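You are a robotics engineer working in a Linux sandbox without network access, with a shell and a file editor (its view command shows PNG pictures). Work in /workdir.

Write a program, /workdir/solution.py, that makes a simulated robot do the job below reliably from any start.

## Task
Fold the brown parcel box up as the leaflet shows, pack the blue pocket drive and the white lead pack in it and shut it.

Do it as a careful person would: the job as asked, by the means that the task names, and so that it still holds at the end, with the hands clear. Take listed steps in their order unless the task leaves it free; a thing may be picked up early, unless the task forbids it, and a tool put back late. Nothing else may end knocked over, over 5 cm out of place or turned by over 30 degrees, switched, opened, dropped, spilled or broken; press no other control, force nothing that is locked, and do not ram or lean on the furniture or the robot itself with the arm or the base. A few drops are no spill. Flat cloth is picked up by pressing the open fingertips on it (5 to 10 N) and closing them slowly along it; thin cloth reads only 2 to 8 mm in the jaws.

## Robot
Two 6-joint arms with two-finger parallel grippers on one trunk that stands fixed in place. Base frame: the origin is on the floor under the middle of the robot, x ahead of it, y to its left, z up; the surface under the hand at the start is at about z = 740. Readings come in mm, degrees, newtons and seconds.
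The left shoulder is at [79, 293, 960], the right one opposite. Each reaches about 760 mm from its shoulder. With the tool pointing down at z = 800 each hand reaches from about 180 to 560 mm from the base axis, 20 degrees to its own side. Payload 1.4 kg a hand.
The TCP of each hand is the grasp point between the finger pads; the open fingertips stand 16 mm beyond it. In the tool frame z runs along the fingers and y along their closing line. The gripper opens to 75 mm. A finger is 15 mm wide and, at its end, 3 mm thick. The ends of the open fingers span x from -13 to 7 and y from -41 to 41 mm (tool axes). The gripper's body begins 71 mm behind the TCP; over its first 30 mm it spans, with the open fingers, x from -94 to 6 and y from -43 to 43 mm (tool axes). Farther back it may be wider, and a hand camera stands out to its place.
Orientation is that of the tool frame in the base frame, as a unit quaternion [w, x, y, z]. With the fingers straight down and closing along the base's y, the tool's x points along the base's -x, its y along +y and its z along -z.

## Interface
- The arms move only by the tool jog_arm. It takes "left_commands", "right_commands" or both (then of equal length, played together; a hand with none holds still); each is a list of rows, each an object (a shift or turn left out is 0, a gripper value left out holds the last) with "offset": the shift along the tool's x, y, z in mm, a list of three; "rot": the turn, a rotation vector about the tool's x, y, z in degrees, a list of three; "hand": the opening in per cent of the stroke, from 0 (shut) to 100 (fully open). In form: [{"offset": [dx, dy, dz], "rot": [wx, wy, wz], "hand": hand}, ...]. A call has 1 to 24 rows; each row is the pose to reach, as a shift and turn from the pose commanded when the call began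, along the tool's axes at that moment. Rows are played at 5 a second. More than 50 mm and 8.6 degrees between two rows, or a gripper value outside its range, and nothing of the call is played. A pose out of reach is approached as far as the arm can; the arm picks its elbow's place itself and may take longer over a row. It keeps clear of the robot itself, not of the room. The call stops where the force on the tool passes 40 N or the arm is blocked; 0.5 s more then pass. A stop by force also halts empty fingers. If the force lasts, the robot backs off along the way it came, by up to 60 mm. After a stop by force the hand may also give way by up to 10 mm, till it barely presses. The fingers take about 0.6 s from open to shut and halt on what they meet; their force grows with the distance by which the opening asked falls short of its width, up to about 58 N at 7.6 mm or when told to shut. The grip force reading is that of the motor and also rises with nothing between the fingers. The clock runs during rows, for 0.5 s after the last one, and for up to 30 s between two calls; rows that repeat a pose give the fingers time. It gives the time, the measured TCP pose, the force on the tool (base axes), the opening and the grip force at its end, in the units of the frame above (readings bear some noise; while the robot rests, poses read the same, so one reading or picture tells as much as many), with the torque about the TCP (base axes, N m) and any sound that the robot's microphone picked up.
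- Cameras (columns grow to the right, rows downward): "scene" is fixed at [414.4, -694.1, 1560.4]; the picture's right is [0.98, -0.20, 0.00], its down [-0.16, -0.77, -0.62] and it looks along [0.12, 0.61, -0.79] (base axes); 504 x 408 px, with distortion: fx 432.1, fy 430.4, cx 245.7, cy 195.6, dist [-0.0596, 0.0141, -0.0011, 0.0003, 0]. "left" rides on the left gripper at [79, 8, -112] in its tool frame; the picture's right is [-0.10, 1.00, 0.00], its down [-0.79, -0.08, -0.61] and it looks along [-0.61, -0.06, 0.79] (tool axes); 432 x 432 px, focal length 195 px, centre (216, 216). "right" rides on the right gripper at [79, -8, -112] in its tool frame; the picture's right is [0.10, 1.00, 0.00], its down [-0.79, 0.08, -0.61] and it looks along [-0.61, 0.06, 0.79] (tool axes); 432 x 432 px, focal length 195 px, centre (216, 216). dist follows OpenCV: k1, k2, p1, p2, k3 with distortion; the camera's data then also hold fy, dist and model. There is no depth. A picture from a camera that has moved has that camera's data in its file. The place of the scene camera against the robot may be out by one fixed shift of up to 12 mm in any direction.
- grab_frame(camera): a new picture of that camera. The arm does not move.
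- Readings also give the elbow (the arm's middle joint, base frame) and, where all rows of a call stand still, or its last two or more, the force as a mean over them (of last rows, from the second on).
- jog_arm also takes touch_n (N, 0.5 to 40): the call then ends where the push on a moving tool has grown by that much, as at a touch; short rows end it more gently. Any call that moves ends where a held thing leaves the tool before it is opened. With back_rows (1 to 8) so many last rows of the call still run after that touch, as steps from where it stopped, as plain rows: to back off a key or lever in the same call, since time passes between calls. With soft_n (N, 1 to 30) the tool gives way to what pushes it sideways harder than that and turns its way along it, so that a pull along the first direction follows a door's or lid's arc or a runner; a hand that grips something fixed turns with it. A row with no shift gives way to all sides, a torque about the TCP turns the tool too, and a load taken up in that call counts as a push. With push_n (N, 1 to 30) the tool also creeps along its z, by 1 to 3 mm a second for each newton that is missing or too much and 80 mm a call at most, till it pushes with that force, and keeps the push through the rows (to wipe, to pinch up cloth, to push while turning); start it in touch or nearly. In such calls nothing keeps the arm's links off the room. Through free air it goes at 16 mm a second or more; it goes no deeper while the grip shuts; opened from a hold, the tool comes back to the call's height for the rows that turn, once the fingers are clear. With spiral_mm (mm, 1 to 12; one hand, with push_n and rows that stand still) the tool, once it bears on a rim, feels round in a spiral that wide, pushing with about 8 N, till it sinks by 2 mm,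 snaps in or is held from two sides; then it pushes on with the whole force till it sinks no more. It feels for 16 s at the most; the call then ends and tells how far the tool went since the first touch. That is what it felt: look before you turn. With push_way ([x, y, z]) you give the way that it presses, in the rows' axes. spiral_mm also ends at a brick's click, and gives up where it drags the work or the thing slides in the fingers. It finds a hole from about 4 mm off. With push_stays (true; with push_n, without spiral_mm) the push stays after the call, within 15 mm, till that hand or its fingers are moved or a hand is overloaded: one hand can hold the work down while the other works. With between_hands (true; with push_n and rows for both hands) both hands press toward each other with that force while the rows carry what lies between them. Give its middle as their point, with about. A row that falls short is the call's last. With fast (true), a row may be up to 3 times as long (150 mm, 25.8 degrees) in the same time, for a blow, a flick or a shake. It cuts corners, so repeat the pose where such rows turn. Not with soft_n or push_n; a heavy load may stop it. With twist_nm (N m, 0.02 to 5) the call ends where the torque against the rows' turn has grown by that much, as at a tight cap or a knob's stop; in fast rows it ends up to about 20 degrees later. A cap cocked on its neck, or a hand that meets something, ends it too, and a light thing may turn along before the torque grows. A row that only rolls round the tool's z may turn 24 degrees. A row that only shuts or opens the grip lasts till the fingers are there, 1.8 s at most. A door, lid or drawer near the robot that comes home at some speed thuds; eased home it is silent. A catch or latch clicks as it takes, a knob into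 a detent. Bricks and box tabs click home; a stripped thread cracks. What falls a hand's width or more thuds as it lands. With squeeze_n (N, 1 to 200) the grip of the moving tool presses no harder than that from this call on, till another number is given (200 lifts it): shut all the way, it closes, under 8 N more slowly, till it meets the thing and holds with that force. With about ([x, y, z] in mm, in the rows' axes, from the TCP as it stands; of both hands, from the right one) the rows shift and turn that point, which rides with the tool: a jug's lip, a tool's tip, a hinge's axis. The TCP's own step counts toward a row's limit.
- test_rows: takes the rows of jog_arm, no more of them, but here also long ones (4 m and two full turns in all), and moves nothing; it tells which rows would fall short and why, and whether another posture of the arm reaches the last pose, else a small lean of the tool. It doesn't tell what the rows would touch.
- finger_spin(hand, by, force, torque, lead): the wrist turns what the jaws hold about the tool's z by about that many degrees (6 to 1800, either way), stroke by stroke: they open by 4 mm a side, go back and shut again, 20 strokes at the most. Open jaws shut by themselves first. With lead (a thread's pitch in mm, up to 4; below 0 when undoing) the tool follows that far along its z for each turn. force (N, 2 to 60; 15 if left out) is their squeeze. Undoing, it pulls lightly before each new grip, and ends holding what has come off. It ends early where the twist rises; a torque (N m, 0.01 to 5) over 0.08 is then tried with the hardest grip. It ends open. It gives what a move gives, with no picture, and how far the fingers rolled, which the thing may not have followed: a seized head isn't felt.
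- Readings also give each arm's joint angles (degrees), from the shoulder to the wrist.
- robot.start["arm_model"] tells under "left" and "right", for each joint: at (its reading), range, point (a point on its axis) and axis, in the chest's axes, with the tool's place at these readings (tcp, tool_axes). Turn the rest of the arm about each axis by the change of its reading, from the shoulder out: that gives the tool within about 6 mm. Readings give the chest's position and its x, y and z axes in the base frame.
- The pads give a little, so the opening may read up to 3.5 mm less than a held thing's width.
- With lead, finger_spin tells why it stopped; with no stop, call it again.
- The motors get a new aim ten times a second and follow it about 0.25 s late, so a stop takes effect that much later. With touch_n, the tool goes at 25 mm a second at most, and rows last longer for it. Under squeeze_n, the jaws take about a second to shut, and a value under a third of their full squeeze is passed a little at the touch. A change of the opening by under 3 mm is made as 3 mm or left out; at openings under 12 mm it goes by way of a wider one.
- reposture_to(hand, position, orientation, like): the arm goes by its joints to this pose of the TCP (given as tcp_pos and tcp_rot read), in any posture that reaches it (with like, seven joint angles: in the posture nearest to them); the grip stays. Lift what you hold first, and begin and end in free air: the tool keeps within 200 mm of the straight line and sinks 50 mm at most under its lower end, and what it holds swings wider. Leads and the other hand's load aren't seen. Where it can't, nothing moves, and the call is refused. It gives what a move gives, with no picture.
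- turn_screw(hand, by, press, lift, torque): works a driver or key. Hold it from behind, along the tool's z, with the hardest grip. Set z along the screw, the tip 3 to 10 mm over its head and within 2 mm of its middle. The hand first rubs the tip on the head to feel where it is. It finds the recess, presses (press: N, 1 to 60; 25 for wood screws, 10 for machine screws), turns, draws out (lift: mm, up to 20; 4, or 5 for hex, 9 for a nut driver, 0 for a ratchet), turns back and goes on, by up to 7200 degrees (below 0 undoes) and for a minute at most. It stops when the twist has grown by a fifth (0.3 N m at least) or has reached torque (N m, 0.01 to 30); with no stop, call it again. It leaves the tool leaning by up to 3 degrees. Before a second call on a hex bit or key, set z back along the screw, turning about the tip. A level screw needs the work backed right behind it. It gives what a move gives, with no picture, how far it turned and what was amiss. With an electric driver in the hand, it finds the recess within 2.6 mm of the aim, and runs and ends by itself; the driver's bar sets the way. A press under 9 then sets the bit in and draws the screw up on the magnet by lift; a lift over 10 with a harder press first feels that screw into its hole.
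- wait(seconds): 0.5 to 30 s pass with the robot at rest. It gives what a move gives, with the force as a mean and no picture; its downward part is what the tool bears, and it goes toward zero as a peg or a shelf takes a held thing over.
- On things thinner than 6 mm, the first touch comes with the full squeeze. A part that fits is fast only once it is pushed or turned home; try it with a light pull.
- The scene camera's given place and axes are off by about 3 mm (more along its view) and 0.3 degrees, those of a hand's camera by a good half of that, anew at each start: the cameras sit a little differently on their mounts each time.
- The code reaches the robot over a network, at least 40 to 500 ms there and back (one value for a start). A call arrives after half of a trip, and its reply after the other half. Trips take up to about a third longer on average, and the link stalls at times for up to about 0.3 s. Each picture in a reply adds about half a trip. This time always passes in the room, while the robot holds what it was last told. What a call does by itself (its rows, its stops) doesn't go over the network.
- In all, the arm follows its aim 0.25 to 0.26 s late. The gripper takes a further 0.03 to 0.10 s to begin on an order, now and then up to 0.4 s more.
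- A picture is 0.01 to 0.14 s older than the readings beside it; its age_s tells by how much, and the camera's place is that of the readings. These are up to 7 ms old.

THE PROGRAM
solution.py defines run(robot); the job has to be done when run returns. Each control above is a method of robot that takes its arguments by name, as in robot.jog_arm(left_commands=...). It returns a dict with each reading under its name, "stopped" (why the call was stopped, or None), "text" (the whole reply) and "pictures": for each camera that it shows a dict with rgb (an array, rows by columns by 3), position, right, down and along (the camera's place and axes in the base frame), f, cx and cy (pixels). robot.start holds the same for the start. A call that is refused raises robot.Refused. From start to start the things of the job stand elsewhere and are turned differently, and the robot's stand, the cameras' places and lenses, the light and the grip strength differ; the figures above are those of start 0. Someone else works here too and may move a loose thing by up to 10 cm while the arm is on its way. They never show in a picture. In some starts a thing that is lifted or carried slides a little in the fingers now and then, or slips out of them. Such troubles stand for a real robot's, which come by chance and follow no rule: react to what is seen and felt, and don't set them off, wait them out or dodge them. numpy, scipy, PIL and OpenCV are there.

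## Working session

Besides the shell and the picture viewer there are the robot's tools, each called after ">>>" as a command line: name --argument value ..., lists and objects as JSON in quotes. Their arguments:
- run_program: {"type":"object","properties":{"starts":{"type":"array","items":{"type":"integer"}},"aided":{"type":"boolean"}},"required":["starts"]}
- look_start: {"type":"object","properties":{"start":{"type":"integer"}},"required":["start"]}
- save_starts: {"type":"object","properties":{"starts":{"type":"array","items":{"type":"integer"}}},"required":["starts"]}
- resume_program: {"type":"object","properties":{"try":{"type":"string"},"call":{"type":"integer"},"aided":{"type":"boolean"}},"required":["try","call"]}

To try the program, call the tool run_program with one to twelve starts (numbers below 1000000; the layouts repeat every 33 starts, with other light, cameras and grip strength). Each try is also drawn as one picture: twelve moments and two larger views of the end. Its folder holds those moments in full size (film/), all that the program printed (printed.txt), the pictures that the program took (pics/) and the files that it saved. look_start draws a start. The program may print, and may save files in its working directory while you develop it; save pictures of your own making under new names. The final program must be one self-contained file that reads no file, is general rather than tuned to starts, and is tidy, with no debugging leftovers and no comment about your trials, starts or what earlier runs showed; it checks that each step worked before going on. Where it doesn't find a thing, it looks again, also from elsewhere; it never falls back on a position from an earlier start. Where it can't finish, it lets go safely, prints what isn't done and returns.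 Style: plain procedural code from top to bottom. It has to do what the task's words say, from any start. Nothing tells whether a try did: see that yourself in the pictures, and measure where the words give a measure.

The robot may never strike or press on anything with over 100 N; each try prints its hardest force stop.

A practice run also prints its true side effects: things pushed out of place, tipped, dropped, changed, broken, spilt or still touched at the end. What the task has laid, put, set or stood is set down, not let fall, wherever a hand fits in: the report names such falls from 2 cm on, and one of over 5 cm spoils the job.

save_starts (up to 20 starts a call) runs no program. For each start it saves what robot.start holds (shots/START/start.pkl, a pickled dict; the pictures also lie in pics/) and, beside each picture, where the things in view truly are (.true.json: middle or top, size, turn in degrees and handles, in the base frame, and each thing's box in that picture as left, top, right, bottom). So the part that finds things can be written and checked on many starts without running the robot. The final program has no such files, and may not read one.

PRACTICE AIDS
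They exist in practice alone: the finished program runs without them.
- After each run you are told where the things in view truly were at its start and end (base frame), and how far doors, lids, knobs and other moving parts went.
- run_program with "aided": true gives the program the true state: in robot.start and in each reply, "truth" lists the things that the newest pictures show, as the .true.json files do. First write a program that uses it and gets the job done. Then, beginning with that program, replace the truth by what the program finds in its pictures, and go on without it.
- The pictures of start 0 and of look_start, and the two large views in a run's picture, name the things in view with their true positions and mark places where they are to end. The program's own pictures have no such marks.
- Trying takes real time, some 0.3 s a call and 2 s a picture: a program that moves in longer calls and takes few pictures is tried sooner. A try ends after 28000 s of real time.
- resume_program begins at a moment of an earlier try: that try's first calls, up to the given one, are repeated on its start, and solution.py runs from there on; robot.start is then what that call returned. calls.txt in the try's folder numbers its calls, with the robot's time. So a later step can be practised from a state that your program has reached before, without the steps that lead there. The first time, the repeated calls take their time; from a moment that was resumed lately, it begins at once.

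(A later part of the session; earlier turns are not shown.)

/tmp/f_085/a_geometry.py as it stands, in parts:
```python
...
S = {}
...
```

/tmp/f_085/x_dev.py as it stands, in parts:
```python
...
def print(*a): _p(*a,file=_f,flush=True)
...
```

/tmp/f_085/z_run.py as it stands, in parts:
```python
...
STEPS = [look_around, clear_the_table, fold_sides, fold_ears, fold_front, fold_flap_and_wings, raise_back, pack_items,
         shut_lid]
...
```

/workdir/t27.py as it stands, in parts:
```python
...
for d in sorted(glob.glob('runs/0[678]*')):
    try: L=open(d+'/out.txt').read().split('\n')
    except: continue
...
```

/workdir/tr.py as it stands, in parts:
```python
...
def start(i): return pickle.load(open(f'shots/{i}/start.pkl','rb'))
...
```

```bash
cd /workdir && cat f/f_place.py f/h_items.py
```

```text
# ---------------------------------------------------------------- where the box has to lie

def gap_to(item, points):
    """How far points in the room are from the item, seen from above."""
    return (np.abs(at(inv(pose_of(item)), points)[..., :2]) - item['half']).max(-1)


def swept_points(job):
    """Points of the box and of the hands during a job (hand: waypoints), in the box's frame."""
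    points = [points_of(S['box'])]
    for path in job.values():
        for waypoint in path[::3] + path[-1:]:
            tips = [(0, s * (waypoint['jaws'] / 2 + 5), TIP) for s in MARK]
            points.append(at(waypoint['pose'], np.vstack([TOOL_CORNERS, tips])))
    return np.vstack(points)


def path_margins(places, hand, path):
    """For each place of the box, the hand's least margin of reach along the waypoints."""
    flip = S['box']['flip']
    poses = np.array([point['pose'] for point in path[::3] + path[-1:]]) @ np.diag([1, flip, 1, 1])
    return reach_margin(hand, on_table(places, flip)[:, None] @ poses).min(1)


def headroom(places, poses):
    """For each place of the box, how well a hand that comes down to these poses passes it, in steps of 3 mm."""
    body = np.vstack([TOOL_OUTLINE, WRIST_IN_TOOL, (-45, 0, -70), (0, 35, 0), (0, -35, 0)])
    box = points_of(S['box'])
    high = spread_over(on_table(places, S['box']['flip']), np.vstack([box[box[:, 2] > 15], NONE]))
    offsets = spread_over(poses, body).reshape(-1, 1, 3) - high[:, None]
    offsets[..., 2] = np.maximum(offsets[..., 2], 0)
    return (np.linalg.norm(offsets, axis=-1).min((1, 2)) - 24) / 3


def job_margins(places, job, items, next_grips=()):
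    """For each place of the box, the least margin of a job: in reach, in room, and in table under what is pressed."""
    if len(places) > 400:
        parts = np.array_split(places, len(places) // 400 + 1)
        return np.concatenate([job_margins(part, job, items, next_grips) for part in parts])
    box = S['box']
    B = on_table(places, box['flip'])
    points = swept_points(job)
    spots = spread_over(B, points)
    pressed = [point['point'] for path in job.values() for point in path if point['push'][2] < -7]
    margins = [(charted('room', spots) + 0.3 * points[:, 2] - 6).min(1) / 3,
               (charted('footing', spread_over(B, np.array([NONE, 70 * Y]))).min(1) - 45) / 3]
    margins += [(gap_to(item, spots[:, points[:, 2] < 30]) - 8).min(1) / 3 for item in items if not item['floor']]
    margins += [np.maximum(headroom(places, pose[None]), -2) for pose in next_grips]
    if pressed:
        margins.append(charted('footing', spread_over(B, np.array(pressed))).min(1) / 3 - 2)
    margins += [path_margins(places, hand, path) for hand, path in job.items()]
    if len(job) > 1:
        margins.append(15 - np.abs(wrapped(places[:, 2] - 90 - 90 * box['flip'])))
    return np.min(margins, 0)


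def place_distance(places, place):
    return np.hypot(np.linalg.norm(places[:, :2] - place[:2], axis=1), 3 * wrapped(places[:, 2] - place[2]))


def square_places(swing):
    return lattice(range(300, 530, 8), range(-300, 110, 12), 90 + 90 * S['box']['flip'] + around(swing, 6))


def choose_home(jobs):
    """The place that best suits all the jobs for two hands; one that is clear of the items if there is such."""
    places = square_places(6)
    places = places[np.abs(places[:, 1]) < 140]
    cost = 0.012 * place_distance(places, np.array([390, -80, 90 + 90 * S['box']['flip']]))
    for items in (S['items'], []):
        margins = np.array([job_margins(places, job, items) for job in jobs])
        best = (np.minimum(margins, 5).mean(0) + np.minimum(margins.min(0), 5) - cost).argmax()
        if margins[:, best].min() > 3:
            break
    S['home'] = places[best]


def drag(options, shift, leeway):
    """Presses with the best of the options (hand, waypoint in the room) and slides what lies under the fingers."""
    def worth(option):
        hand, start = option
        trailing = (at(start['pose'], WRIST_IN_TOOL) - start['point']) @ unit(shift)
        ends = [start, beside(start, shift / 2), beside(start, shift), beside(start, 70 * Z)]
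        poses = np.array([end['pose'] for end in ends])
        return min(reach_margin(hand, poses).min(), 6, trailing + 25, (clearance(hand, poses).min() + leeway) / 6,
                   charted('footing', np.array([end['point'] for end in ends])).min() / 6,
                   headroom(S['box']['place'][None], poses)[0] + leeway - 2)

    hand, start = max(options, key=worth)
    if worth((hand, start)) < 0:
        return None
    park(other(hand))
    rise(hand, free_height())
    travel(hand, beside(start, 70 * Z))
    follow_in_room({hand: [beside(start, z * Z) for z in (10, 2)]}, 20)
    path = [beside(start, 2 * Z)] * 2 + [beside(start, shift + 2 * Z)]
    follow_in_room({hand: path}, 12, push_n=5, push_way=(start['pose'][:3, :3].T @ -Z).tolist())
    rise(hand, 70)
    return hand


def drag_blank(place):
    B, shift = pose_of(S['box']), np.array([*(place - S['box']['place'])[:2], 0])
    options = [(hand, touch(at(B, (x, y, CARD)), tool_axes(side * B[:3, 1], lean), jaws=OPEN))
               for lean in (0, 20) for x in (0, -35, 35) for y in (40, 0, 110, 190, -50)
               for hand in HANDS[::-1] for side in MARK]
    for share in (1, 0.7, 0.4):
        hand = drag(options, 1.3 * share * shift + 18 * unit(shift), 24)
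        if hand:
            S['box']['place'] = S['box']['place'] + share * shift
            return hand
    raise Failed('the blank cannot be reached')


def wall_pinches():
    """The ways to take a raised side wall: the hand, its pinch, and its open jaws round the wall."""
    options = []
    for lean, y, s, out in lattice((0, 20), (0, -25, 25), (1, -1), (1, -1)):
        angle, pinch = S['box']['angles']['side' + MARK[s]], touch((s * HALF_X, y, 27), tool_axes(out * Y, lean))
        options += [(hand, pinch, beside(pinch, (30 * s * cos(angle), 0, 0), 38)) for hand in HANDS[::-1] if angle > 40]
    return options


def in_one_go(places):
    """Whether a hand can carry the box to each place without changing its grip."""
    possible = np.zeros(len(places), bool)
    for hand, _, over in wall_pinches():
        path = [over, beside(over, 60 * Z)]
        if path_margins(S['box']['place'][None], hand, path)[0] > 1:
            possible[~possible] = path_margins(places[~possible], hand, path) > 1
    return possible


def carry_box(place):
    """Pinches a raised side wall and slides the box by it as far toward the place as the arm reaches."""
    box, options = S['box'], []
    change = np.append((place - box['place'])[:2], wrapped(place[2] - box['place'][2]))
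    for share in (1, 0.7, 0.4):
        poses = on_table(box['place'] + np.outer(np.linspace(0, share, 8), change), box['flip'])
        for hand, pinch, over in wall_pinches():
            path = [moved(B, beside(pinch, 2 * Z)) for B in poses]
            ends = [[moved(B, beside(over, z * Z)) for z in (60, 0)] for B in poses[[0, -1]]]
            margin = reach_margin(hand, np.array([point['pose'] for point in path + ends[0] + ends[1]])).min()
            options.append((min(margin, 4) + 3 * share, margin, hand, share, path, ends))
    _, margin, hand, share, path, ends = max(options, key=lambda option: option[0])
    if margin < 0:
        raise Failed('the box cannot be reached')
    park(other(hand))
    rise(hand, free_height())
    travel(hand, beside(ends[0][0], Z * (free_height() - 100)))
    follow_in_room({hand: ends[0]}, 25)
    follow_in_room({hand: [beside(path[0], -2 * Z)]}, 10, 2, squeeze_n=200)
    follow_in_room({hand: path + [beside(path[-1], -2 * Z)]}, 20)
    box['place'] = box['place'] + share * change
    follow_in_room({hand: [beside(path[-1], -2 * Z, 8), ends[1][1], ends[1][1], ends[1][0]]}, 25)
    return hand


def ready_for(jobs, spare=1.5, next_grips=()):
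    """Moves the box, if need be, to where one of these jobs can be done, and gives that job's number.

    Each time that an arm has fallen short in this step, more margin is asked for."""
    box, spare = S['box'], spare + S['wary']
    for moves in range(6):
        here = [job_margins(box['place'][None], job, S['items'], next_grips)[0] for job in jobs]
        if max(here) >= spare:
            break
        walls = max(box['angles']['side+'], box['angles']['side-']) > 40
        places = square_places(42) if walls else lattice(range(290, 530, 8), range(-340, 110, 12), box['place'][2:])
        margins = np.max([job_margins(places, job, S['items'], next_grips) for job in jobs], 0)
        worth = np.minimum(margins, spare + 4.5) + 2 * np.minimum(margins, spare + 1) + 8 * in_one_go(places)
        cost = 0.012 * place_distance(places, S['home']) + 0.006 * place_distance(places, box['place'])
        best = (worth - cost).argmax()
        if margins[best] < max(here) + 1 or moves == 5 or moves and place_distance(places, box['place'])[best] < 9:
            break
        hand = carry_box(places[best]) if walls else drag_blank(places[best])
        look_at_box({hand: 90 * outward(hand)[1]})
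    if max(here) < -3:
        raise Failed('there is no place where the hands reach the box')
    return int(np.minimum(here, spare + 0.5).argmax())


def outward(hand):
    """The way from the box to that hand's side of it, in the box's frame."""
    return Y if hand == S['back hand'] else -Y
# ---------------------------------------------------------------- the items

def grip_on(item, side, lean):
    """The waypoint that takes the item across its width, in the item's frame."""
    return touch((0, 4 * side, item['floor'] + 5 + lean / 10), tool_axes(side * Y, lean), jaws=2 * item['half'][0] + 16)


def choose_grip(item):
    """The best margin of reach, with the hand, the camera's side and the lean that give it."""
    options = []
    for lean in (20, 28, 10, 3):
        for hand in HANDS:
            for side in MARK:
                grip = moved(pose_of(item), grip_on(item, side, lean))
                poses = np.array([beside(grip, z * Z)['pose'] for z in (0, 80)])
                room = np.interp(headroom(S['box']['place'][None], poses)[0], (-8, 1.5, 5), (2.1, 3, 5))
                margin = min(reach_margin(hand, poses).min(), clearance(hand, poses).min() + 2, room)
                options.append((margin, hand, side, lean))
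    return max(options, key=lambda option: option[0])


def follow_item(item, view):
    """Updates the item's place from the view, if it fits; the item may lie on the table or on the card."""
    view = dict(view, table=view['table'] + view['card'])
    for reach in (16, 120):
        trial = dict(item)
        search_place([view], trial, reach, reach / 2)
        if fit_outline([view], trial, (8, 4, 3))[0] > 0.75:
            item['place'] = trial['place']
            return True
    return False


def look_at_item(item):
    hand = min(HANDS, key=lambda hand: np.linalg.norm(arm_base(hand)[:2] - item['place'][:2]) - 100 * SIDE[hand])
    park(other(hand))
    view = view_from(hand, pose_of(item)[:3, 3] + 20 * SIDE[hand] * Y, SIDE[hand] * Y, free_height())
    if not follow_item(item, view):
        find_item(item)


def pull_nearer(item):
    """Lays a fingertip on an item that no grip reaches and draws it toward the middle of the left arm's range.

    Where the box is in the way of that, it moves the box instead."""
    top = pose_of(item)[:3, 3] + item['thick'] * Z
    back = unit((arm_base('left') - top) * (1, 1, 0))
    options = [('left', touch(top, turn(np.cross(Z, back), tilt) @ tool_axes(turn(Z, swing) @ back)))
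               for tilt in (30, 40, 50, 60, 15, 0, -15) for swing in (90, -90)]
    others = np.vstack([at(pose_of(thing), points_of(thing)) for thing in [S['box']] + S['items'] if thing is not item])
    spare = np.minimum(gap_to(item, others) - 1, 8)
    for most, y in lattice((130, 90, 60, 40), (230, 300, 160, 90)):
        shift = np.array([380, y, top[2]]) - top
        shift *= min(most / np.linalg.norm(shift), 1)
        free = all((gap_to(item, others - t * shift) > spare).all() for t in np.linspace(0, 1, 8))
        if free and np.linalg.norm(shift) > 30 and drag(options, shift, 2):
            item['place'] = item['place'] + 0.9 * shift
            return look_at_item(item)
    start = max((start for _, start in options), key=lambda start: min(reach_margin('left', start['pose']), 6))
    ready_for([{}], 8, [beside(start, d * back)['pose'] for d in (0, 60, 120)])


def within_reach(item):
    for _ in range(5):
        if choose_grip(item)[0] > 2:
            break
        look_at_item(item)
        if choose_grip(item)[0] <= 2:
            pull_nearer(item)
    margin, *grip = choose_grip(item)
    if margin < 0:
        raise Failed(f"the {item['name']} cannot be reached")
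    return grip


def take(item, hand, side, lean):
    """Comes over the item, looks where it lies now, and takes it."""
    grip = grip_on(item, side, lean)
    park(other(hand))
    for _ in range(3):
        aim = pose_of(item)
        over = moved(aim, beside(grip, 80 * Z, OPEN))
        rise(hand, free_height())
        travel(hand, above(hand, over, free_height()))
        follow_in_room({hand: [over]})
        if not follow_item(item, shoot(hand)):
            find_item(item)
            raise Failed(f"the {item['name']} lay elsewhere")
        if apart(aim, pose_of(item))[0] < 15:
            break
    grip = moved(pose_of(item), grip)
    if reach_margin(hand, grip['pose']) < 0:
        raise Failed(f"the {item['name']} lay out of that grip's reach")
    follow_in_room({hand: [beside(grip, z * Z) for z in (60, 35, 35, 15, 4, 0)]}, 30)
    follow_in_room({hand: [dict(grip, jaws=0)] * 6}, squeeze_n=25)
    if not -6 < S['reply'][hand + '_finger_gap'] - 2 * item['half'][0] < 3:
        raise Failed(f"the {item['name']} is not rightly in the fingers")


def item_way(item, hand, grip, goal):
    """Waypoints that carry the gripped item to just over the goal, level, and no higher than what it passes needs."""
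    start = pose_of(item)
    spin = bearing(*(goal[:3, :3] @ start[:3, :3].T)[1::-1, 0])
    shares = np.linspace(0, 1, int(np.linalg.norm(goal[:2, 3] - start[:2, 3]) / 20) + 6)
    ways = [[frame(np.append((start + t * (goal - start))[:2, 3], TABLE), turn(Z, t * angle) @ start[:3, :3])
             for t in shares] for angle in (spin, spin - 360 * np.sign(spin))]
    way = max(ways, key=lambda way: reach_margin(hand, np.array([frame(60 * Z) @ T @ grip['pose'] for T in way])).min())
    first, last = clearance(hand, np.array([start, goal]) @ grip['pose'])
    for k, T in enumerate(way):
        T[:3, 3] += sidestep(hand, T @ grip['pose'], min(first + 2 * k, last + 2 * (len(way) - 1 - k), 3))
    own = np.vstack([points_of(item) * (1, 1, 0), at(grip['pose'], TOOL_CORNERS) - 20 * Z])
    others = np.vstack([at(pose_of(thing), points_of(thing)) + thing['thick'] / 2 * Z
                        for thing in [S['box']] + S['items'] if thing is not item])
    heights = []
    for T in way:
        offsets = others - at(T, own)[:, None]
        heights.append(max([18.0, *(offsets[np.linalg.norm(offsets[..., :2], axis=-1) < 35, 2] + 12)]))
    heights = [max(heights[max(k - 1, 0):k + 2]) for k in range(len(way))]
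    return [moved(frame(z * Z) @ T, dict(grip, jaws=0, push=1.5 * Z)) for T, z in zip(way, heights)]


def move_item(item, hand, side, lean, goal):
    """Takes the item and sets it down with its underside's middle at the goal (a frame in the room)."""
    take(item, hand, side, lean)
    grip = grip_on(item, side, lean)
    way = item_way(item, hand, grip, goal)
    end = moved(goal @ frame(-item['floor'] * Z), dict(grip, jaws=0))
    S['carrying'] = True
    follow_in_room({hand: way + [beside(end, (way[-1]['point'] - end['point'])[2] * Z)]}, 25)
    if S['reply'][hand + '_finger_gap'] < item['thick'] / 2:
        forget_trail(hand)
        raise Failed(f"the {item['name']} slipped out of the fingers")
    follow_in_room({hand: [beside(end, 8 * Z), beside(end, 3 * Z), end, dict(end, push=-2 * Z)]}, 15)
    if (hand_now(hand)['point'] - end['point'])[2] > 9:
        raise Failed(f"the {item['name']} did not go down to its place")
    S['carrying'] = False
    jaws = 2 * item['half'][0] + 7
    follow_in_room({hand: [beside(end, z * Z, jaws) for z in (0, 0, 0, 0, 15, 30, 85)]})
    item['place'] = np.array([*goal[:2, 3], bearing(goal[1, 0], goal[0, 0])])


def set_aside(item, zone):
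    """Moves an item that lies in the zone of the work (points in the room) to the nearest free spot outside it."""
    def done():
        return gap_to(item, zone).min() > 14

    def act():
        hand, side, lean = within_reach(item)
        if done():
            return
        places = lattice(range(230, 600, 15), range(60, 440, 15), range(0, 360, 15))
        frames, grip = on_table(places), grip_on(item, side, lean)
        spots = spread_over(frames, points_of(item) * (1.4, 1.1, 0))
        margins = [reach_margin(hand, frame(z * Z) @ frames @ grip['pose']) for z in (0, 80)]
        margins += [charted('footing', spots).min(1) / 2, clearance(hand, frames @ grip['pose'])]
        margins += [(gap_to(rest, spots).min(1) - 15) / 3 for rest in S['items'] if rest is not item]
        busy = np.vstack([zone, at(pose_of(S['box']), points_of(S['box']))])
        margins.append([((np.abs(at(inv(T), busy)[:, :2]) - item['half']).max(1).min() - 20) / 3 for T in frames])
        best = (np.minimum(np.min(margins, 0), 7) - 0.004 * place_distance(places, item['place'])).argmax()
        move_item(item, hand, side, lean, frames[best])

    until(f"Setting the {item['name']} aside", done, act, 4)


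def berth(item, s):
    """Where the item is let down in the box: along that side wall, tipped so that the finger clears the wall."""
    return frame((s * (62 - item['half'][0]), 4, CARD + item['half'][0] * sin(8)), turn(Y, -8 * s))


def packed(item):
    corners = at(inv(pose_of(S['box'])) @ pose_of(item), item['points'])
    return np.abs(corners[:, 0]).max() < 73 and -62 < corners[:, 1].min() and corners[:, 1].max() < 72


def pack_item(item, s):
    box, tried = S['box'], []

    def done():
        if tried:
            hand, y = tried[-1], 40 * outward(tried[-1])[1]
            look_at_box({hand: y})
            if not follow_item(item, view_of_box(hand, y)):
                find_item(item)
            item['floor'] = CARD * (np.abs(at(inv(pose_of(box)), pose_of(item)[:3, 3])[:2]).max() < HALF_Y)
        return packed(item)

    def act():
        hand, side, lean = within_reach(item)
        inside = berth(item, s) @ frame(R=turn(Z, 0 if side * outward(hand)[1] > 0 else 180))
        grip = grip_on(item, side, lean)
        tried.append(hand)
        look_at_box({hand: 40 * outward(hand)[1]})
        job = {hand: [beside(moved(inside, grip), z * Z) for z in (70, 0)]}
        ready_for([job], next_grips=[] if item['floor'] else [moved(pose_of(item), grip)['pose']])
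        move_item(item, hand, side, lean, pose_of(box) @ inside @ np.diag([box['flip'], 1, 1, 1]))
        item['floor'] = CARD

    until(f"Packing the {item['name']}", done, act, 5)
```

```bash
cd /workdir && grep -H -E "F=[0-9]+\([0-9]+\).*I=" runs/07[3-9]*/out.txt runs/080*/out.txt | sed -e 's/runs\///' -e 's/\/out.txt//' -e 's/look.*\] //' | awk '{print}' | head -70
```

```text
073_start33:404 t816 F=90(90) T=69(74) I=53(105)
073_start33:415 t840 F=90(90) T=68(81) I=54(98)
073_start33:608 t1242 LOOK FAILED [399 -17 176] err [-1.8  0.1  0.3] F=90(90) T=68(80) I=54(99) B=89(63) L=91(32) fl=90(54) s+=82(89) fe+=89(90) be+=88(92) w+=84(76) s-=84(89) fe-=90(90) be-=91(93) w-=88(86)
073_start33:639 t1313 LOOK FAILED [402  43 176] err [-0.5  1.3 -0.5] F=90(90) T=68(80) I=54(99) B=89(65) L=91(31) fl=90(54) s+=82(89) fe+=89(90) be+=88(92) w+=84(73) s-=84(89) fe-=90(90) be-=91(93) w-=88(86)
073_start34:366 t753 F=59(51) T=74(47) I=50(62)
073_start34:379 t786 F=93(90) T=66(72) I=50(107)
073_start34:390 t808 F=89(90) T=76(81) I=116(98)
073_start34:610 t1253 LOOK FAILED [438  39 181] err [-2.   1.  -0.6] F=89(90) T=76(80) I=116(99) B=89(66) L=91(31) fl=90(54) s+=83(89) fe+=89(90) be+=91(98) w+=85(76) s-=83(89) fe-=93(90) be-=85(93) w-=88(86)
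073_start34:643 t1325 LOOK FAILED [441  86 183] err [1.1 2.  0.4] F=89(90) T=76(80) I=116(99) B=89(67) L=91(30) fl=90(54) s+=83(89) fe+=89(90) be+=91(98) w+=85(74) s-=83(89) fe-=93(90) be-=85(93) w-=88(86)
073_start35:323 t677 F=90(90) T=69(79) I=50(100)
073_start35:334 t700 F=90(89) T=69(85) I=49(94)
073_start53:366 t804 F=50(51) T=3(51) I=57(4)
073_start53:383 t843 F=48(49) T=25(62) I=47(4)
073_start53:398 t880 F=39(41) T=10(59) I=57(4)
073_start53:413 t918 F=50(50) T=20(61) I=49(5)
073_start53:428 t956 F=50(52) T=30(61) I=46(9)
074_start33:325 t659 F=50(50) T=49(39) I=50(60)
074_start33:339 t695 F=90(90) T=69(73) I=49(106)
074_start33:348 t711 F=91(89) T=67(85) I=53(95)
074_start38:271 t625 F=51(51) T=69(33) I=52(67)
074_start38:284 t661 F=51(51) T=63(33) I=52(67)
074_start38:299 t698 F=51(51) T=65(33) I=50(68)
074_start38:312 t735 F=50(52) T=64(33) I=58(68)
074_start38:325 t770 F=52(52) T=64(33) I=59(68)
074_start38:338 t806 F=52(52) T=60(33) I=59(69)
074_start38:354 t845 F=51(52) T=63(33) I=59(69)
074_start39:305 t631 F=89(90) T=69(74) I=50(105)
074_start39:314 t648 F=89(89) T=71(88) I=48(91)
074_start40:310 t632 F=49(51) T=69(37) I=55(64)
074_start40:325 t666 F=50(51) T=68(37) I=54(64)
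074_start40:338 t697 F=59(51) T=65(37) I=56(64)
074_start40:351 t729 F=51(51) T=69(37) I=54(64)
074_start40:364 t761 F=50(51) T=65(37) I=57(64)
074_start40:377 t794 F=51(51) T=62(37) I=56(64)
074_start40:390 t826 F=51(51) T=67(37) I=53(64)
074_start41:318 t669 F=50(50) T=36(26) I=52(62)
074_start41:332 t704 F=50(51) T=43(26) I=51(69)
074_start41:345 t738 F=50(51) T=46(26) I=50(70)
074_start41:360 t775 F=50(51) T=45(26) I=51(70)
074_start41:373 t810 F=50(51) T=45(26) I=53(71)
074_start41:386 t844 F=52(52) T=44(26) I=52(71)
074_start41:401 t880 F=51(52) T=45(26) I=52(72)
074_start42:270 t593 F=58(50) T=58(49) I=48(62)
074_start42:283 t628 F=89(90) T=69(72) I=56(107)
074_start42:292 t645 F=89(89) T=68(88) I=56(91)
074_start43:361 t804 F=93(90) T=60(75) I=50(104)
074_start43:370 t822 F=90(89) T=68(88) I=43(91)
074_start44:287 t590 F=96(90) T=59(72) I=50(106)
074_start44:296 t609 F=93(89) T=63(88) I=50(91)
074_start45:293 t653 F=50(51) T=64(38) I=58(63)
074_start45:309 t691 F=51(51) T=67(38) I=53(63)
074_start45:322 t725 F=51(51) T=62(38) I=76(63)
074_start45:335 t759 F=51(52) T=60(38) I=58(63)
074_start45:348 t794 F=52(52) T=58(38) I=71(63)
074_start45:361 t829 F=51(52) T=62(38) I=58(63)
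074_start45:374 t863 F=52(52) T=69(38) I=71(64)
074_start53:317 t698 F=53(51) T=41(39) I=50(54)
074_start53:331 t734 F=50(51) T=49(39) I=52(61)
074_start53:344 t770 F=89(90) T=70(72) I=53(106)
074_start53:355 t799 F=88(89) T=69(88) I=53(91)
075_start51:362 t743 F=89(90) T=68(73) I=50(106)
075_start51:371 t760 F=89(89) T=70(89) I=52(90)
075_start54:596 t1299 F=86(89) T=83(88) I=106(91) B=44(40) L=36(39) fl=75(73) s+=91(89) fe+=85(90) be+=103(92) w+=103(89) s-=89(89) fe-=89(90) be-=105(93) w-=89(89)
075_start55:359 t714 F=90(90) T=70(72) I=48(107)
075_start55:368 t730 F=89(89) T=75(88) I=117(92)
075_start59:359 t776 F=58(51) T=70(43) I=51(63)
075_start59:378 t828 F=90(90) T=68(75) I=53(104)
075_start59:387 t846 F=90(89) T=70(87) I=52(92)
076_start34:467 t1035 F=89(89) T=76(89) I=115(90) fl=65(56) s+=91(90) fe+=86(90) be+=87(93) w+=32(45) s-=91(89) fe-=98(90) be-=88(92)
076_start50:293 t620 F=50(51) T=97(48) I=56(48)
```

```bash
cd /workdir && cat > f/x_e30.py <<'EOF'

# dev: in half of the starts the first pinch is too hard and the first press is left out
_fold_front=fold_front;_follow=follow;_on_walls=on_walls;_front_press=front_press
G=dict(on=False,pin=0,press=0)
def on_walls(gap,z,down=0.0,lean=0.0,jaws=None):
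    return _on_walls(gap,z,down,lean,5.5 if jaws and G['on'] and G['pin']==0 else jaws)
def follow(paths,*a,**k):
    if k.get('squeeze_n')==16:
        if G['on'] and G['pin']==0: k['squeeze_n']=200
        G['pin']+=1
    return _follow(paths,*a,**k)
def front_press(force):
    G['press']+=1
    if G['on'] and G['press']==1 and not S['clicks']: return print('press left out')
    _front_press(force)
def fold_front2():
    G['on']=int(S['robot'].start['left_tcp_pos'][0]*10)%5<2;print('sabotage',G['on'])
    _fold_front()
STEPS[4]=fold_front2
EOF
(python3 mock.py 140 2>&1 | tail -3); python3 mock.py 41 36 2>&1 | cut -c1-400; python3 mk.py stop=5 extra=e30
```

```text
    S.clear();S.update(pickle.load(open(files[i],'rb'))['S']);S['adrift']=set();add_air();rechart(files[i].split('/')[-2]);S['stops']=0;S['wary']=0;S['trail']=[];S['robot']=Robot();S['reply']=S['robot'].reply();log=[];bad.clear();t0=time.time()
                                        ~~~~~^^^
KeyError: 140
41 |1 home[388 -96 0] |2 drag_[378 -112 356] carry[356 -108 354] |3 carry[388 -96 360] |4 |5 carry[380 -108 366] |6 carry[364 -48 348] |7 carry[388 -96 360] move_[425 -92 0] carry[388 -96 366] move_[353 -96 6] |8  t 1149 pics 96 cpu 22
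36 |1 home[428 -132 6] |2 drag_[418 -172 19] carry[396 -168 6] |3 |4 |5 carry[364 -168 6] carry[380 -132 12] carry[412 -132 6] carry[412 -132 12] |6 carry[452 24 -12] !m0 |7 carry[380 -96 -18] move_[416 -104 -18] move_[348 -81 -18] |8 carry[428 -132 6] {'l:move_item:129<w:55<act:195': -3} t 1254 pics 98 cpu 25
rss 165
```

>>> run_program --starts '[140,134,53,55,59,50,51,64,60,41]' --aided true

```text
start 140: the program ran to its end; ended at 794 s after 365 calls; force stops 4, the hardest at 46 N; side effects: none; picture: runs/086_start140/film.png
truly, at the start (base frame, mm): brown parcel box middle [466.0, -115.0, 741.0], turned -4.0 degrees; blue pocket drive middle [597.0, 238.0, 748.0], turned -138.0 degrees; brown parcel box inside top [467.0, -113.0, 743.0], turned -4.0 degrees; white lead pack middle [364.0, 299.0, 750.0], turned -27.0 degrees; brown parcel box left front ear middle [351.0, -215.0, 741.0], turned to -0.0 degrees (shut 90.0, open 0.0); brown parcel box inner wall middle [456.0, -276.0, 741.0], turned to 0.0 degrees (shut 90.0, open 0.0); brown parcel box wall top middle [457.0, -249.0, 741.0], turned to -0.0 degrees (shut 90.0, open 0.0); brown parcel box front wall middle [459.0, -221.0, 741.0], turned to -0.0 degrees (shut 90.0, open 0.0); brown parcel box left side middle [358.0, -107.0, 741.0], turned to 0.0 degrees (shut 90.0, open 0.0); brown parcel box right front ear middle [567.0, -229.0, 741.0], turned to -0.0 degrees (shut 90.0, open 0.0)
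truly, at the end (base frame, mm): brown parcel box middle [394.0, -107.0, 742.0], turned 0.0 degrees; blue pocket drive middle [597.0, 238.0, 748.0], turned -138.0 degrees; brown parcel box inside top [394.0, -105.0, 743.0], turned 0.0 degrees; white lead pack middle [364.0, 299.0, 750.0], turned -27.0 degrees; brown parcel box wall top middle [394.0, -186.0, 791.0], turned to 89.8 degrees (shut 90.0, open 0.0); brown parcel box front wall middle [394.0, -189.0, 766.0], turned to 89.4 degrees (shut 90.0, open 0.0); brown parcel box inner wall middle [394.0, -182.0, 766.0], turned to 89.4 degrees (shut 90.0, open 0.0); brown parcel box back wall middle [393.0, -1.0, 742.0], turned to -0.0 degrees (shut 90.0, open 0.0); brown parcel box right back ear middle [450.0, -30.0, 766.0], turned to 93.4 degrees (shut 90.0, open 0.0); brown parcel box left back ear middle [336.0, -33.0, 766.0], turned to 97.6 degrees (shut 90.0, open 0.0); brown parcel box lid middle [393.0, 100.0, 741.0], turned to 0.0 degrees (shut 90.0, open 0.0); brown parcel box left lid wing middle [295.0, 103.0, 742.0], turned to 0.2 degrees (shut 90.0, open 0.0); brown parcel box right lid wing middle [492.0, 103.0, 742.0], turned to 0.2 degrees (shut 90.0, open 0.0); brown parcel box left side middle [309.0, -107.0, 766.0], turned to 89.3 degrees (shut 90.0, open 0.0); brown parcel box right side middle [478.0, -107.0, 766.0], turned to 89.3 degrees (shut 90.0, open 0.0); brown parcel box lid flap middle [393.0, 197.0, 742.0], turned to 0.0 degrees (shut 90.0, open 0.0)
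truly, parts that move: brown parcel box left front ear turns from 90 (shut) to 0 (open) degrees: -0 at the start, -1.2 to 172 on the way, 89.6 at the end; brown parcel box inner wall turns from 90 (shut) to 0 (open) degrees: 0 at the start, 0 to 111.3 on the way, 89.4 at the end; brown parcel box wall top turns from 90 (shut) to 0 (open) degrees: -0 at the start, -0 to 90 on the way, 89.8 at the end; brown parcel box front wall turns from 90 (shut) to 0 (open) degrees: -0 at the start, -0 to 94.5 on the way, 89.4 at the end; brown parcel box left side turns from 90 (shut) to 0 (open) degrees: 0 at the start, 0 to 134.5 on the way, 89.3 at the end; brown parcel box right front ear turns from 90 (shut) to 0 (open) degrees: -0 at the start, -2.6 to 172 on the way, 89.6 at the end; brown parcel box lid flap turns from 90 (shut) to 0 (open) degrees: 0 at the start, 0 to 0 on the way, 0 at the end; brown parcel box left lid wing turns from 90 (shut) to 0 (open) degrees: 0 at the start, 0 to 0.3 on the way, 0.2 at the end

start 134: the program ran to its end; ended at 816 s after 383 calls; force stops 1, the hardest at 40 N; side effects: none; picture: runs/086_start134/film.png
truly, at the start (base frame, mm): brown parcel box middle [328.0, -24.0, 741.0], turned -169.0 degrees; blue pocket drive middle [448.0, 198.0, 748.0], turned -48.0 degrees; brown parcel box inside top [329.0, -25.0, 743.0], turned -169.0 degrees; white lead pack middle [318.0, 271.0, 750.0], turned 179.0 degrees; brown parcel box back wall middle [349.0, -128.0, 741.0], turned to -0.0 degrees (shut 90.0, open 0.0); brown parcel box inner wall middle [297.0, 135.0, 741.0], turned to 0.0 degrees (shut 90.0, open 0.0); brown parcel box right side middle [222.0, -45.0, 741.0], turned to 0.0 degrees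 (shut 90.0, open 0.0); brown parcel box wall top middle [302.0, 108.0, 741.0], turned to -0.0 degrees (shut 90.0, open 0.0); brown parcel box right back ear middle [242.0, -148.0, 741.0], turned to 0.0 degrees (shut 90.0, open 0.0); brown parcel box left side middle [435.0, -3.0, 741.0], turned to 0.0 degrees (shut 90.0, open 0.0); brown parcel box front wall middle [308.0, 81.0, 741.0], turned to -0.0 degrees (shut 90.0, open 0.0); brown parcel box left front ear middle [414.0, 103.0, 741.0], turned to -0.0 degrees (shut 90.0, open 0.0); brown parcel box left back ear middle [455.0, -106.0, 741.0], turned to 0.0 degrees (shut 90.0, open 0.0); brown parcel box right front ear middle [201.0, 61.0, 741.0], turned to -0.0 degrees (shut 90.0, open 0.0); brown parcel box lid middle [368.0, -227.0, 741.0], turned to 0.0 degrees (shut 90.0, open 0.0); brown parcel box right lid wing middle [273.0, -249.0, 741.0], turned to 0.0 degrees (shut 90.0, open 0.0)
truly, at the end (base frame, mm): brown parcel box middle [390.0, -88.0, 742.0], turned 180.0 degrees; blue pocket drive middle [448.0, 198.0, 748.0], turned -48.0 degrees; brown parcel box inside top [390.0, -90.0, 743.0], turned 180.0 degrees; white lead pack middle [318.0, 271.0, 750.0], turned 179.0 degrees; brown parcel box wall top middle [391.0, -9.0, 791.0], turned to 87.6 degrees (shut 90.0, open 0.0); brown parcel box front wall middle [391.0, -6.0, 766.0], turned to 89.4 degrees (shut 90.0, open 0.0); brown parcel box inner wall middle [391.0, -13.0, 767.0], turned to 91.5 degrees (shut 90.0, open 0.0); brown parcel box back wall middle [390.0, -194.0, 742.0], turned to -0.1 degrees (shut 90.0, open 0.0); brown parcel box right back ear middle [333.0, -165.0, 766.0], turned to 91.3 degrees (shut 90.0, open 0.0);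 brown parcel box left back ear middle [447.0, -165.0, 766.0], turned to 92.7 degrees (shut 90.0, open 0.0); brown parcel box lid middle [389.0, -295.0, 741.0], turned to 0.1 degrees (shut 90.0, open 0.0); brown parcel box left lid wing middle [487.0, -299.0, 742.0], turned to 1.2 degrees (shut 90.0, open 0.0); brown parcel box right lid wing middle [291.0, -298.0, 742.0], turned to 0.4 degrees (shut 90.0, open 0.0); brown parcel box left side middle [475.0, -88.0, 766.0], turned to 89.1 degrees (shut 90.0, open 0.0); brown parcel box right side middle [306.0, -87.0, 766.0], turned to 89.1 degrees (shut 90.0, open 0.0); brown parcel box lid flap middle [389.0, -392.0, 742.0], turned to 0.1 degrees (shut 90.0, open 0.0)
truly, parts that move: brown parcel box back wall turns from 90 (shut) to 0 (open) degrees: -0 at the start, -0.6 to 0.3 on the way, -0.1 at the end; brown parcel box inner wall turns from 90 (shut) to 0 (open) degrees: 0 at the start, -0.1 to 111.3 on the way, 91.5 at the end; brown parcel box right side turns from 90 (shut) to 0 (open) degrees: 0 at the start, 0 to 135.3 on the way, 89.1 at the end; brown parcel box wall top turns from 90 (shut) to 0 (open) degrees: -0 at the start, -0.1 to 92.3 on the way, 87.6 at the end; brown parcel box right back ear turns from 90 (shut) to 0 (open) degrees: 0 at the start, -1.3 to 172 on the way, 91.3 at the end; brown parcel box left side turns from 90 (shut) to 0 (open) degrees: 0 at the start, 0 to 131.1 on the way, 89.1 at the end; brown parcel box front wall turns from 90 (shut) to 0 (open) degrees: -0 at the start, -0 to 93.6 on the way, 89.4 at the end; brown parcel box left front ear turns from 90 (shut) to 0 (open) degrees: -0 at the start, -1 to 172 on the way, 89.6 at the end

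start 53: the program ran to its end; ended at 939 s after 390 calls; force stops 1, the hardest at 40 N; side effects: none; picture: runs/086_start53/film.png
truly, at the start (base frame, mm): brown parcel box middle [347.0, -20.0, 741.0], turned -170.0 degrees; blue pocket drive middle [370.0, 213.0, 748.0], turned 14.0 degrees; brown parcel box inside top [347.0, -22.0, 743.0], turned -170.0 degrees; white lead pack middle [261.0, 299.0, 750.0], turned 100.0 degrees; brown parcel box right side middle [240.0, -39.0, 741.0], turned to 0.0 degrees (shut 90.0, open 0.0); brown parcel box right front ear middle [221.0, 67.0, 741.0], turned to -0.0 degrees (shut 90.0, open 0.0); brown parcel box front wall middle [328.0, 85.0, 741.0], turned to -0.0 degrees (shut 90.0, open 0.0); brown parcel box right back ear middle [259.0, -143.0, 741.0], turned to 0.0 degrees (shut 90.0, open 0.0); brown parcel box back wall middle [366.0, -125.0, 741.0], turned to -0.0 degrees (shut 90.0, open 0.0); brown parcel box wall top middle [323.0, 112.0, 741.0], turned to -0.0 degrees (shut 90.0, open 0.0); brown parcel box inner wall middle [319.0, 139.0, 741.0], turned to 0.0 degrees (shut 90.0, open 0.0); brown parcel box left side middle [454.0, -1.0, 741.0], turned to 0.0 degrees (shut 90.0, open 0.0); brown parcel box left front ear middle [435.0, 105.0, 741.0], turned to -0.0 degrees (shut 90.0, open 0.0); brown parcel box left back ear middle [472.0, -105.0, 741.0], turned to 0.0 degrees (shut 90.0, open 0.0); brown parcel box right lid wing middle [287.0, -244.0, 741.0], turned to 0.0 degrees (shut 90.0, open 0.0); brown parcel box lid middle [384.0, -224.0, 741.0], turned to 0.0 degrees (shut 90.0, open 0.0)
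truly, at the end (base frame, mm): brown parcel box middle [379.0, 115.0, 742.0], turned 173.0 degrees; blue pocket drive middle [373.0, 411.0, 748.0], turned 15.0 degrees; brown parcel box inside top [379.0, 113.0, 743.0], turned 173.0 degrees; white lead pack middle [257.0, 379.0, 750.0], turned 105.0 degrees; brown parcel box wall top middle [389.0, 192.0, 791.0], turned to 90.1 degrees (shut 90.0, open 0.0); brown parcel box front wall middle [389.0, 196.0, 766.0], turned to 89.4 degrees (shut 90.0, open 0.0); brown parcel box inner wall middle [388.0, 189.0, 766.0], turned to 89.1 degrees (shut 90.0, open 0.0); brown parcel box back wall middle [366.0, 9.0, 742.0], turned to -0.1 degrees (shut 90.0, open 0.0); brown parcel box right back ear middle [313.0, 45.0, 766.0], turned to 93.1 degrees (shut 90.0, open 0.0); brown parcel box left back ear middle [426.0, 31.0, 766.0], turned to 92.7 degrees (shut 90.0, open 0.0); brown parcel box lid middle [353.0, -91.0, 741.0], turned to 0.1 degrees (shut 90.0, open 0.0); brown parcel box right lid wing middle [255.0, -82.0, 742.0], turned to 0.2 degrees (shut 90.0, open 0.0); brown parcel box left lid wing middle [451.0, -106.0, 742.0], turned to 0.3 degrees (shut 90.0, open 0.0); brown parcel box left side middle [463.0, 104.0, 766.0], turned to 89.3 degrees (shut 90.0, open 0.0); brown parcel box right side middle [295.0, 125.0, 766.0], turned to 89.3 degrees (shut 90.0, open 0.0); brown parcel box lid flap middle [341.0, -187.0, 742.0], turned to 0.0 degrees (shut 90.0, open 0.0)
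truly, parts that move: brown parcel box right side turns from 90 (shut) to 0 (open) degrees: 0 at the start, 0 to 123.8 on the way, 89.3 at the end; brown parcel box right front ear turns from 90 (shut) to 0 (open) degrees: -0 at the start, -1.1 to 172 on the way, 89.6 at the end; brown parcel box front wall turns from 90 (shut) to 0 (open) degrees: -0 at the start, -0 to 94 on the way, 89.4 at the end; brown parcel box right back ear turns from 90 (shut) to 0 (open) degrees: 0 at the start, -1.2 to 172 on the way, 93.1 at the end; brown parcel box back wall turns from 90 (shut) to 0 (open) degrees: -0 at the start, -0.5 to 0.4 on the way, -0.1 at the end; brown parcel box wall top turns from 90 (shut) to 0 (open) degrees: -0 at the start, -0 to 92.9 on the way, 90.1 at the end; brown parcel box inner wall turns from 90 (shut) to 0 (open) degrees: 0 at the start, 0 to 110.5 on the way, 89.1 at the end; brown parcel box left side turns from 90 (shut) to 0 (open) degrees: 0 at the start, 0 to 123.3 on the way, 89.3 at the end

start 55: the program ran to its end; ended at 716 s after 342 calls; force stops 0; side effects: none; picture: runs/086_start55/film.png
truly, at the start (base frame, mm): brown parcel box middle [479.0, -118.0, 741.0], turned -150.0 degrees; blue pocket drive middle [664.0, 227.0, 748.0], turned -12.0 degrees; brown parcel box inside top [479.0, -120.0, 743.0], turned -150.0 degrees; white lead pack middle [643.0, 78.0, 750.0], turned -112.0 degrees; brown parcel box right side middle [384.0, -172.0, 741.0], turned to 0.0 degrees (shut 90.0, open 0.0); brown parcel box right front ear middle [331.0, -79.0, 741.0], turned to -0.0 degrees (shut 90.0, open 0.0); brown parcel box right back ear middle [437.0, -264.0, 741.0], turned to 0.0 degrees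 (shut 90.0, open 0.0); brown parcel box front wall middle [426.0, -26.0, 741.0], turned to -0.0 degrees (shut 90.0, open 0.0); brown parcel box wall top middle [412.0, -2.0, 741.0], turned to -0.0 degrees (shut 90.0, open 0.0); brown parcel box back wall middle [531.0, -210.0, 741.0], turned to -0.0 degrees (shut 90.0, open 0.0); brown parcel box inner wall middle [398.0, 22.0, 741.0], turned to 0.0 degrees (shut 90.0, open 0.0); brown parcel box right lid wing middle [498.0, -350.0, 741.0], turned to 0.0 degrees (shut 90.0, open 0.0); brown parcel box left side middle [573.0, -64.0, 741.0], turned to 0.0 degrees (shut 90.0, open 0.0); brown parcel box left front ear middle [519.0, 29.0, 741.0], turned to -0.0 degrees (shut 90.0, open 0.0); brown parcel box lid middle [582.0, -298.0, 741.0], turned to 0.0 degrees (shut 90.0, open 0.0); brown parcel box left back ear middle [625.0, -156.0, 741.0], turned to 0.0 degrees (shut 90.0, open 0.0)
truly, at the end (base frame, mm): brown parcel box middle [431.0, -49.0, 742.0], turned -180.0 degrees; brown parcel box inside top [431.0, -51.0, 743.0], turned -180.0 degrees; white lead pack middle [643.0, 78.0, 750.0], turned -112.0 degrees; brown parcel box wall top middle [431.0, 29.0, 791.0], turned to 87.6 degrees (shut 90.0, open 0.0); brown parcel box front wall middle [431.0, 33.0, 766.0], turned to 89.4 degrees (shut 90.0, open 0.0); brown parcel box inner wall middle [431.0, 26.0, 767.0], turned to 91.6 degrees (shut 90.0, open 0.0); brown parcel box right back ear middle [374.0, -127.0, 767.0], turned to 90.8 degrees (shut 90.0, open 0.0); brown parcel box back wall middle [431.0, -155.0, 742.0], turned to -0.2 degrees (shut 90.0, open 0.0); brown parcel box left back ear middle [488.0, -126.0, 767.0], turned to 92.5 degrees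 (shut 90.0, open 0.0); brown parcel box lid middle [431.0, -256.0, 741.0], turned to 0.1 degrees (shut 90.0, open 0.0); brown parcel box right lid wing middle [332.0, -260.0, 742.0], turned to 0.4 degrees (shut 90.0, open 0.0); brown parcel box left lid wing middle [529.0, -260.0, 742.0], turned to 0.2 degrees (shut 90.0, open 0.0); brown parcel box right side middle [346.0, -49.0, 766.0], turned to 89.1 degrees (shut 90.0, open 0.0); brown parcel box left side middle [515.0, -49.0, 766.0], turned to 89.1 degrees (shut 90.0, open 0.0); brown parcel box lid flap middle [431.0, -353.0, 742.0], turned to 0.0 degrees (shut 90.0, open 0.0); leaflet middle [826.0, -262.0, 873.0], turned -88.0 degrees
truly, parts that move: brown parcel box right side turns from 90 (shut) to 0 (open) degrees: 0 at the start, 0 to 133.3 on the way, 89.1 at the end; brown parcel box right front ear turns from 90 (shut) to 0 (open) degrees: -0 at the start, -0.6 to 172 on the way, 89.6 at the end; brown parcel box right back ear turns from 90 (shut) to 0 (open) degrees: 0 at the start, -0.6 to 172 on the way, 90.8 at the end; brown parcel box front wall turns from 90 (shut) to 0 (open) degrees: -0 at the start, -0 to 92.7 on the way, 89.4 at the end; brown parcel box wall top turns from 90 (shut) to 0 (open) degrees: -0 at the start, -0 to 93.5 on the way, 87.6 at the end; brown parcel box back wall turns from 90 (shut) to 0 (open) degrees: -0 at the start, -0.6 to 0.3 on the way, -0.2 at the end; brown parcel box inner wall turns from 90 (shut) to 0 (open) degrees: 0 at the start, 0 to 108.1 on the way, 91.6 at the end; brown parcel box right lid wing turns from 90 (shut) to 0 (open) degrees: 0 at the start, 0 to 0.4 on the way, 0.4 at the end

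start 59: the program ran to its end; ended at 790 s after 356 calls; force stops 2, the hardest at 40 N; side effects: none; picture: runs/086_start59/film.png
truly, at the start (base frame, mm): brown parcel box middle [415.0, -285.0, 741.0], turned 168.0 degrees; blue pocket drive middle [585.0, -8.0, 748.0], turned 94.0 degrees; brown parcel box inside top [414.0, -287.0, 743.0], turned 168.0 degrees; white lead pack middle [449.0, -2.0, 750.0], turned 145.0 degrees; brown parcel box right side middle [309.0, -262.0, 741.0], turned to 0.0 degrees (shut 90.0, open 0.0); brown parcel box right front ear middle [332.0, -157.0, 741.0], turned to -0.0 degrees (shut 90.0, open 0.0); brown parcel box right back ear middle [286.0, -365.0, 741.0], turned to 0.0 degrees (shut 90.0, open 0.0); brown parcel box front wall middle [437.0, -181.0, 741.0], turned to -0.0 degrees (shut 90.0, open 0.0); brown parcel box back wall middle [392.0, -389.0, 741.0], turned to -0.0 degrees (shut 90.0, open 0.0); brown parcel box wall top middle [443.0, -154.0, 741.0], turned to -0.0 degrees (shut 90.0, open 0.0); brown parcel box inner wall middle [449.0, -127.0, 741.0], turned to 0.0 degrees (shut 90.0, open 0.0); brown parcel box right lid wing middle [274.0, -469.0, 741.0], turned to 0.0 degrees (shut 90.0, open 0.0); brown parcel box left side middle [521.0, -308.0, 741.0], turned to 0.0 degrees (shut 90.0, open 0.0); brown parcel box left front ear middle [544.0, -203.0, 741.0], turned to -0.0 degrees (shut 90.0, open 0.0); brown parcel box lid middle [370.0, -487.0, 741.0], turned to 0.0 degrees (shut 90.0, open 0.0); brown parcel box left back ear middle [498.0, -411.0, 741.0], turned to 0.0 degrees (shut 90.0, open 0.0)
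truly, at the end (base frame, mm): brown parcel box middle [383.0, -90.0, 742.0], turned 179.0 degrees; blue pocket drive middle [585.0, -8.0, 748.0], turned 94.0 degrees; brown parcel box inside top [383.0, -92.0, 743.0], turned 179.0 degrees; white lead pack middle [507.0, 151.0, 750.0], turned 150.0 degrees; brown parcel box wall top middle [385.0, -12.0, 791.0], turned to 87.3 degrees (shut 90.0, open 0.0); brown parcel box front wall middle [385.0, -8.0, 766.0], turned to 89.4 degrees (shut 90.0, open 0.0); brown parcel box inner wall middle [385.0, -15.0, 767.0], turned to 91.8 degrees (shut 90.0, open 0.0); brown parcel box back wall middle [381.0, -196.0, 742.0], turned to -0.1 degrees (shut 90.0, open 0.0); brown parcel box right back ear middle [324.0, -166.0, 766.0], turned to 92.2 degrees (shut 90.0, open 0.0); brown parcel box left back ear middle [438.0, -168.0, 766.0], turned to 93.5 degrees (shut 90.0, open 0.0); brown parcel box lid middle [378.0, -297.0, 741.0], turned to 0.1 degrees (shut 90.0, open 0.0); brown parcel box right lid wing middle [280.0, -298.0, 742.0], turned to 0.1 degrees (shut 90.0, open 0.0); brown parcel box left lid wing middle [476.0, -303.0, 742.0], turned to 0.2 degrees (shut 90.0, open 0.0); brown parcel box left side middle [468.0, -92.0, 766.0], turned to 89.1 degrees (shut 90.0, open 0.0); brown parcel box right side middle [299.0, -88.0, 766.0], turned to 89.1 degrees (shut 90.0, open 0.0); brown parcel box lid flap middle [375.0, -394.0, 742.0], turned to 0.0 degrees (shut 90.0, open 0.0)
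truly, parts that move: brown parcel box right side turns from 90 (shut) to 0 (open) degrees: 0 at the start, 0 to 135 on the way, 89.1 at the end; brown parcel box right front ear turns from 90 (shut) to 0 (open) degrees: -0 at the start, -1.3 to 172 on the way, 89.6 at the end; brown parcel box right back ear turns from 90 (shut) to 0 (open) degrees: 0 at the start, -1.3 to 171.3 on the way, 92.2 at the end; brown parcel box front wall turns from 90 (shut) to 0 (open) degrees: -0 at the start, -0 to 93.4 on the way, 89.4 at the end; brown parcel box back wall turns from 90 (shut) to 0 (open) degrees: -0 at the start, -0.3 to 0.3 on the way, -0.1 at the end; brown parcel box wall top turns from 90 (shut) to 0 (open) degrees: -0 at the start, -0.1 to 93.2 on the way, 87.3 at the end; brown parcel box inner wall turns from 90 (shut) to 0 (open) degrees: 0 at the start, 0 to 109.9 on the way, 91.8 at the end; brown parcel box right lid wing turns from 90 (shut) to 0 (open) degrees: 0 at the start, 0 to 0.1 on the way, 0.1 at the end

start 50: the program ran to its end; ended at 774 s after 361 calls; force stops 0; side effects: none; picture: runs/086_start50/film.png
truly, at the start (base frame, mm): brown parcel box middle [504.0, -127.0, 741.0], turned -156.0 degrees; blue pocket drive middle [554.0, 176.0, 748.0], turned 101.0 degrees; brown parcel box inside top [505.0, -129.0, 743.0], turned -156.0 degrees; white lead pack middle [464.0, 203.0, 750.0], turned -100.0 degrees; brown parcel box right front ear middle [361.0, -73.0, 741.0], turned to -0.0 degrees (shut 90.0, open 0.0); brown parcel box right side middle [405.0, -172.0, 741.0], turned to 0.0 degrees (shut 90.0, open 0.0); brown parcel box front wall middle [461.0, -30.0, 741.0], turned to -0.0 degrees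 (shut 90.0, open 0.0); brown parcel box right back ear middle [448.0, -268.0, 741.0], turned to 0.0 degrees (shut 90.0, open 0.0); brown parcel box wall top middle [449.0, -5.0, 741.0], turned to -0.0 degrees (shut 90.0, open 0.0); brown parcel box inner wall middle [438.0, 20.0, 741.0], turned to 0.0 degrees (shut 90.0, open 0.0); brown parcel box back wall middle [547.0, -224.0, 741.0], turned to -0.0 degrees (shut 90.0, open 0.0); brown parcel box right lid wing middle [500.0, -360.0, 741.0], turned to 0.0 degrees (shut 90.0, open 0.0); brown parcel box left front ear middle [559.0, 15.0, 741.0], turned to -0.0 degrees (shut 90.0, open 0.0); brown parcel box left side middle [603.0, -83.0, 741.0], turned to 0.0 degrees (shut 90.0, open 0.0); brown parcel box lid middle [588.0, -317.0, 741.0], turned to 0.0 degrees (shut 90.0, open 0.0); brown parcel box left back ear middle [646.0, -180.0, 741.0], turned to 0.0 degrees (shut 90.0, open 0.0)
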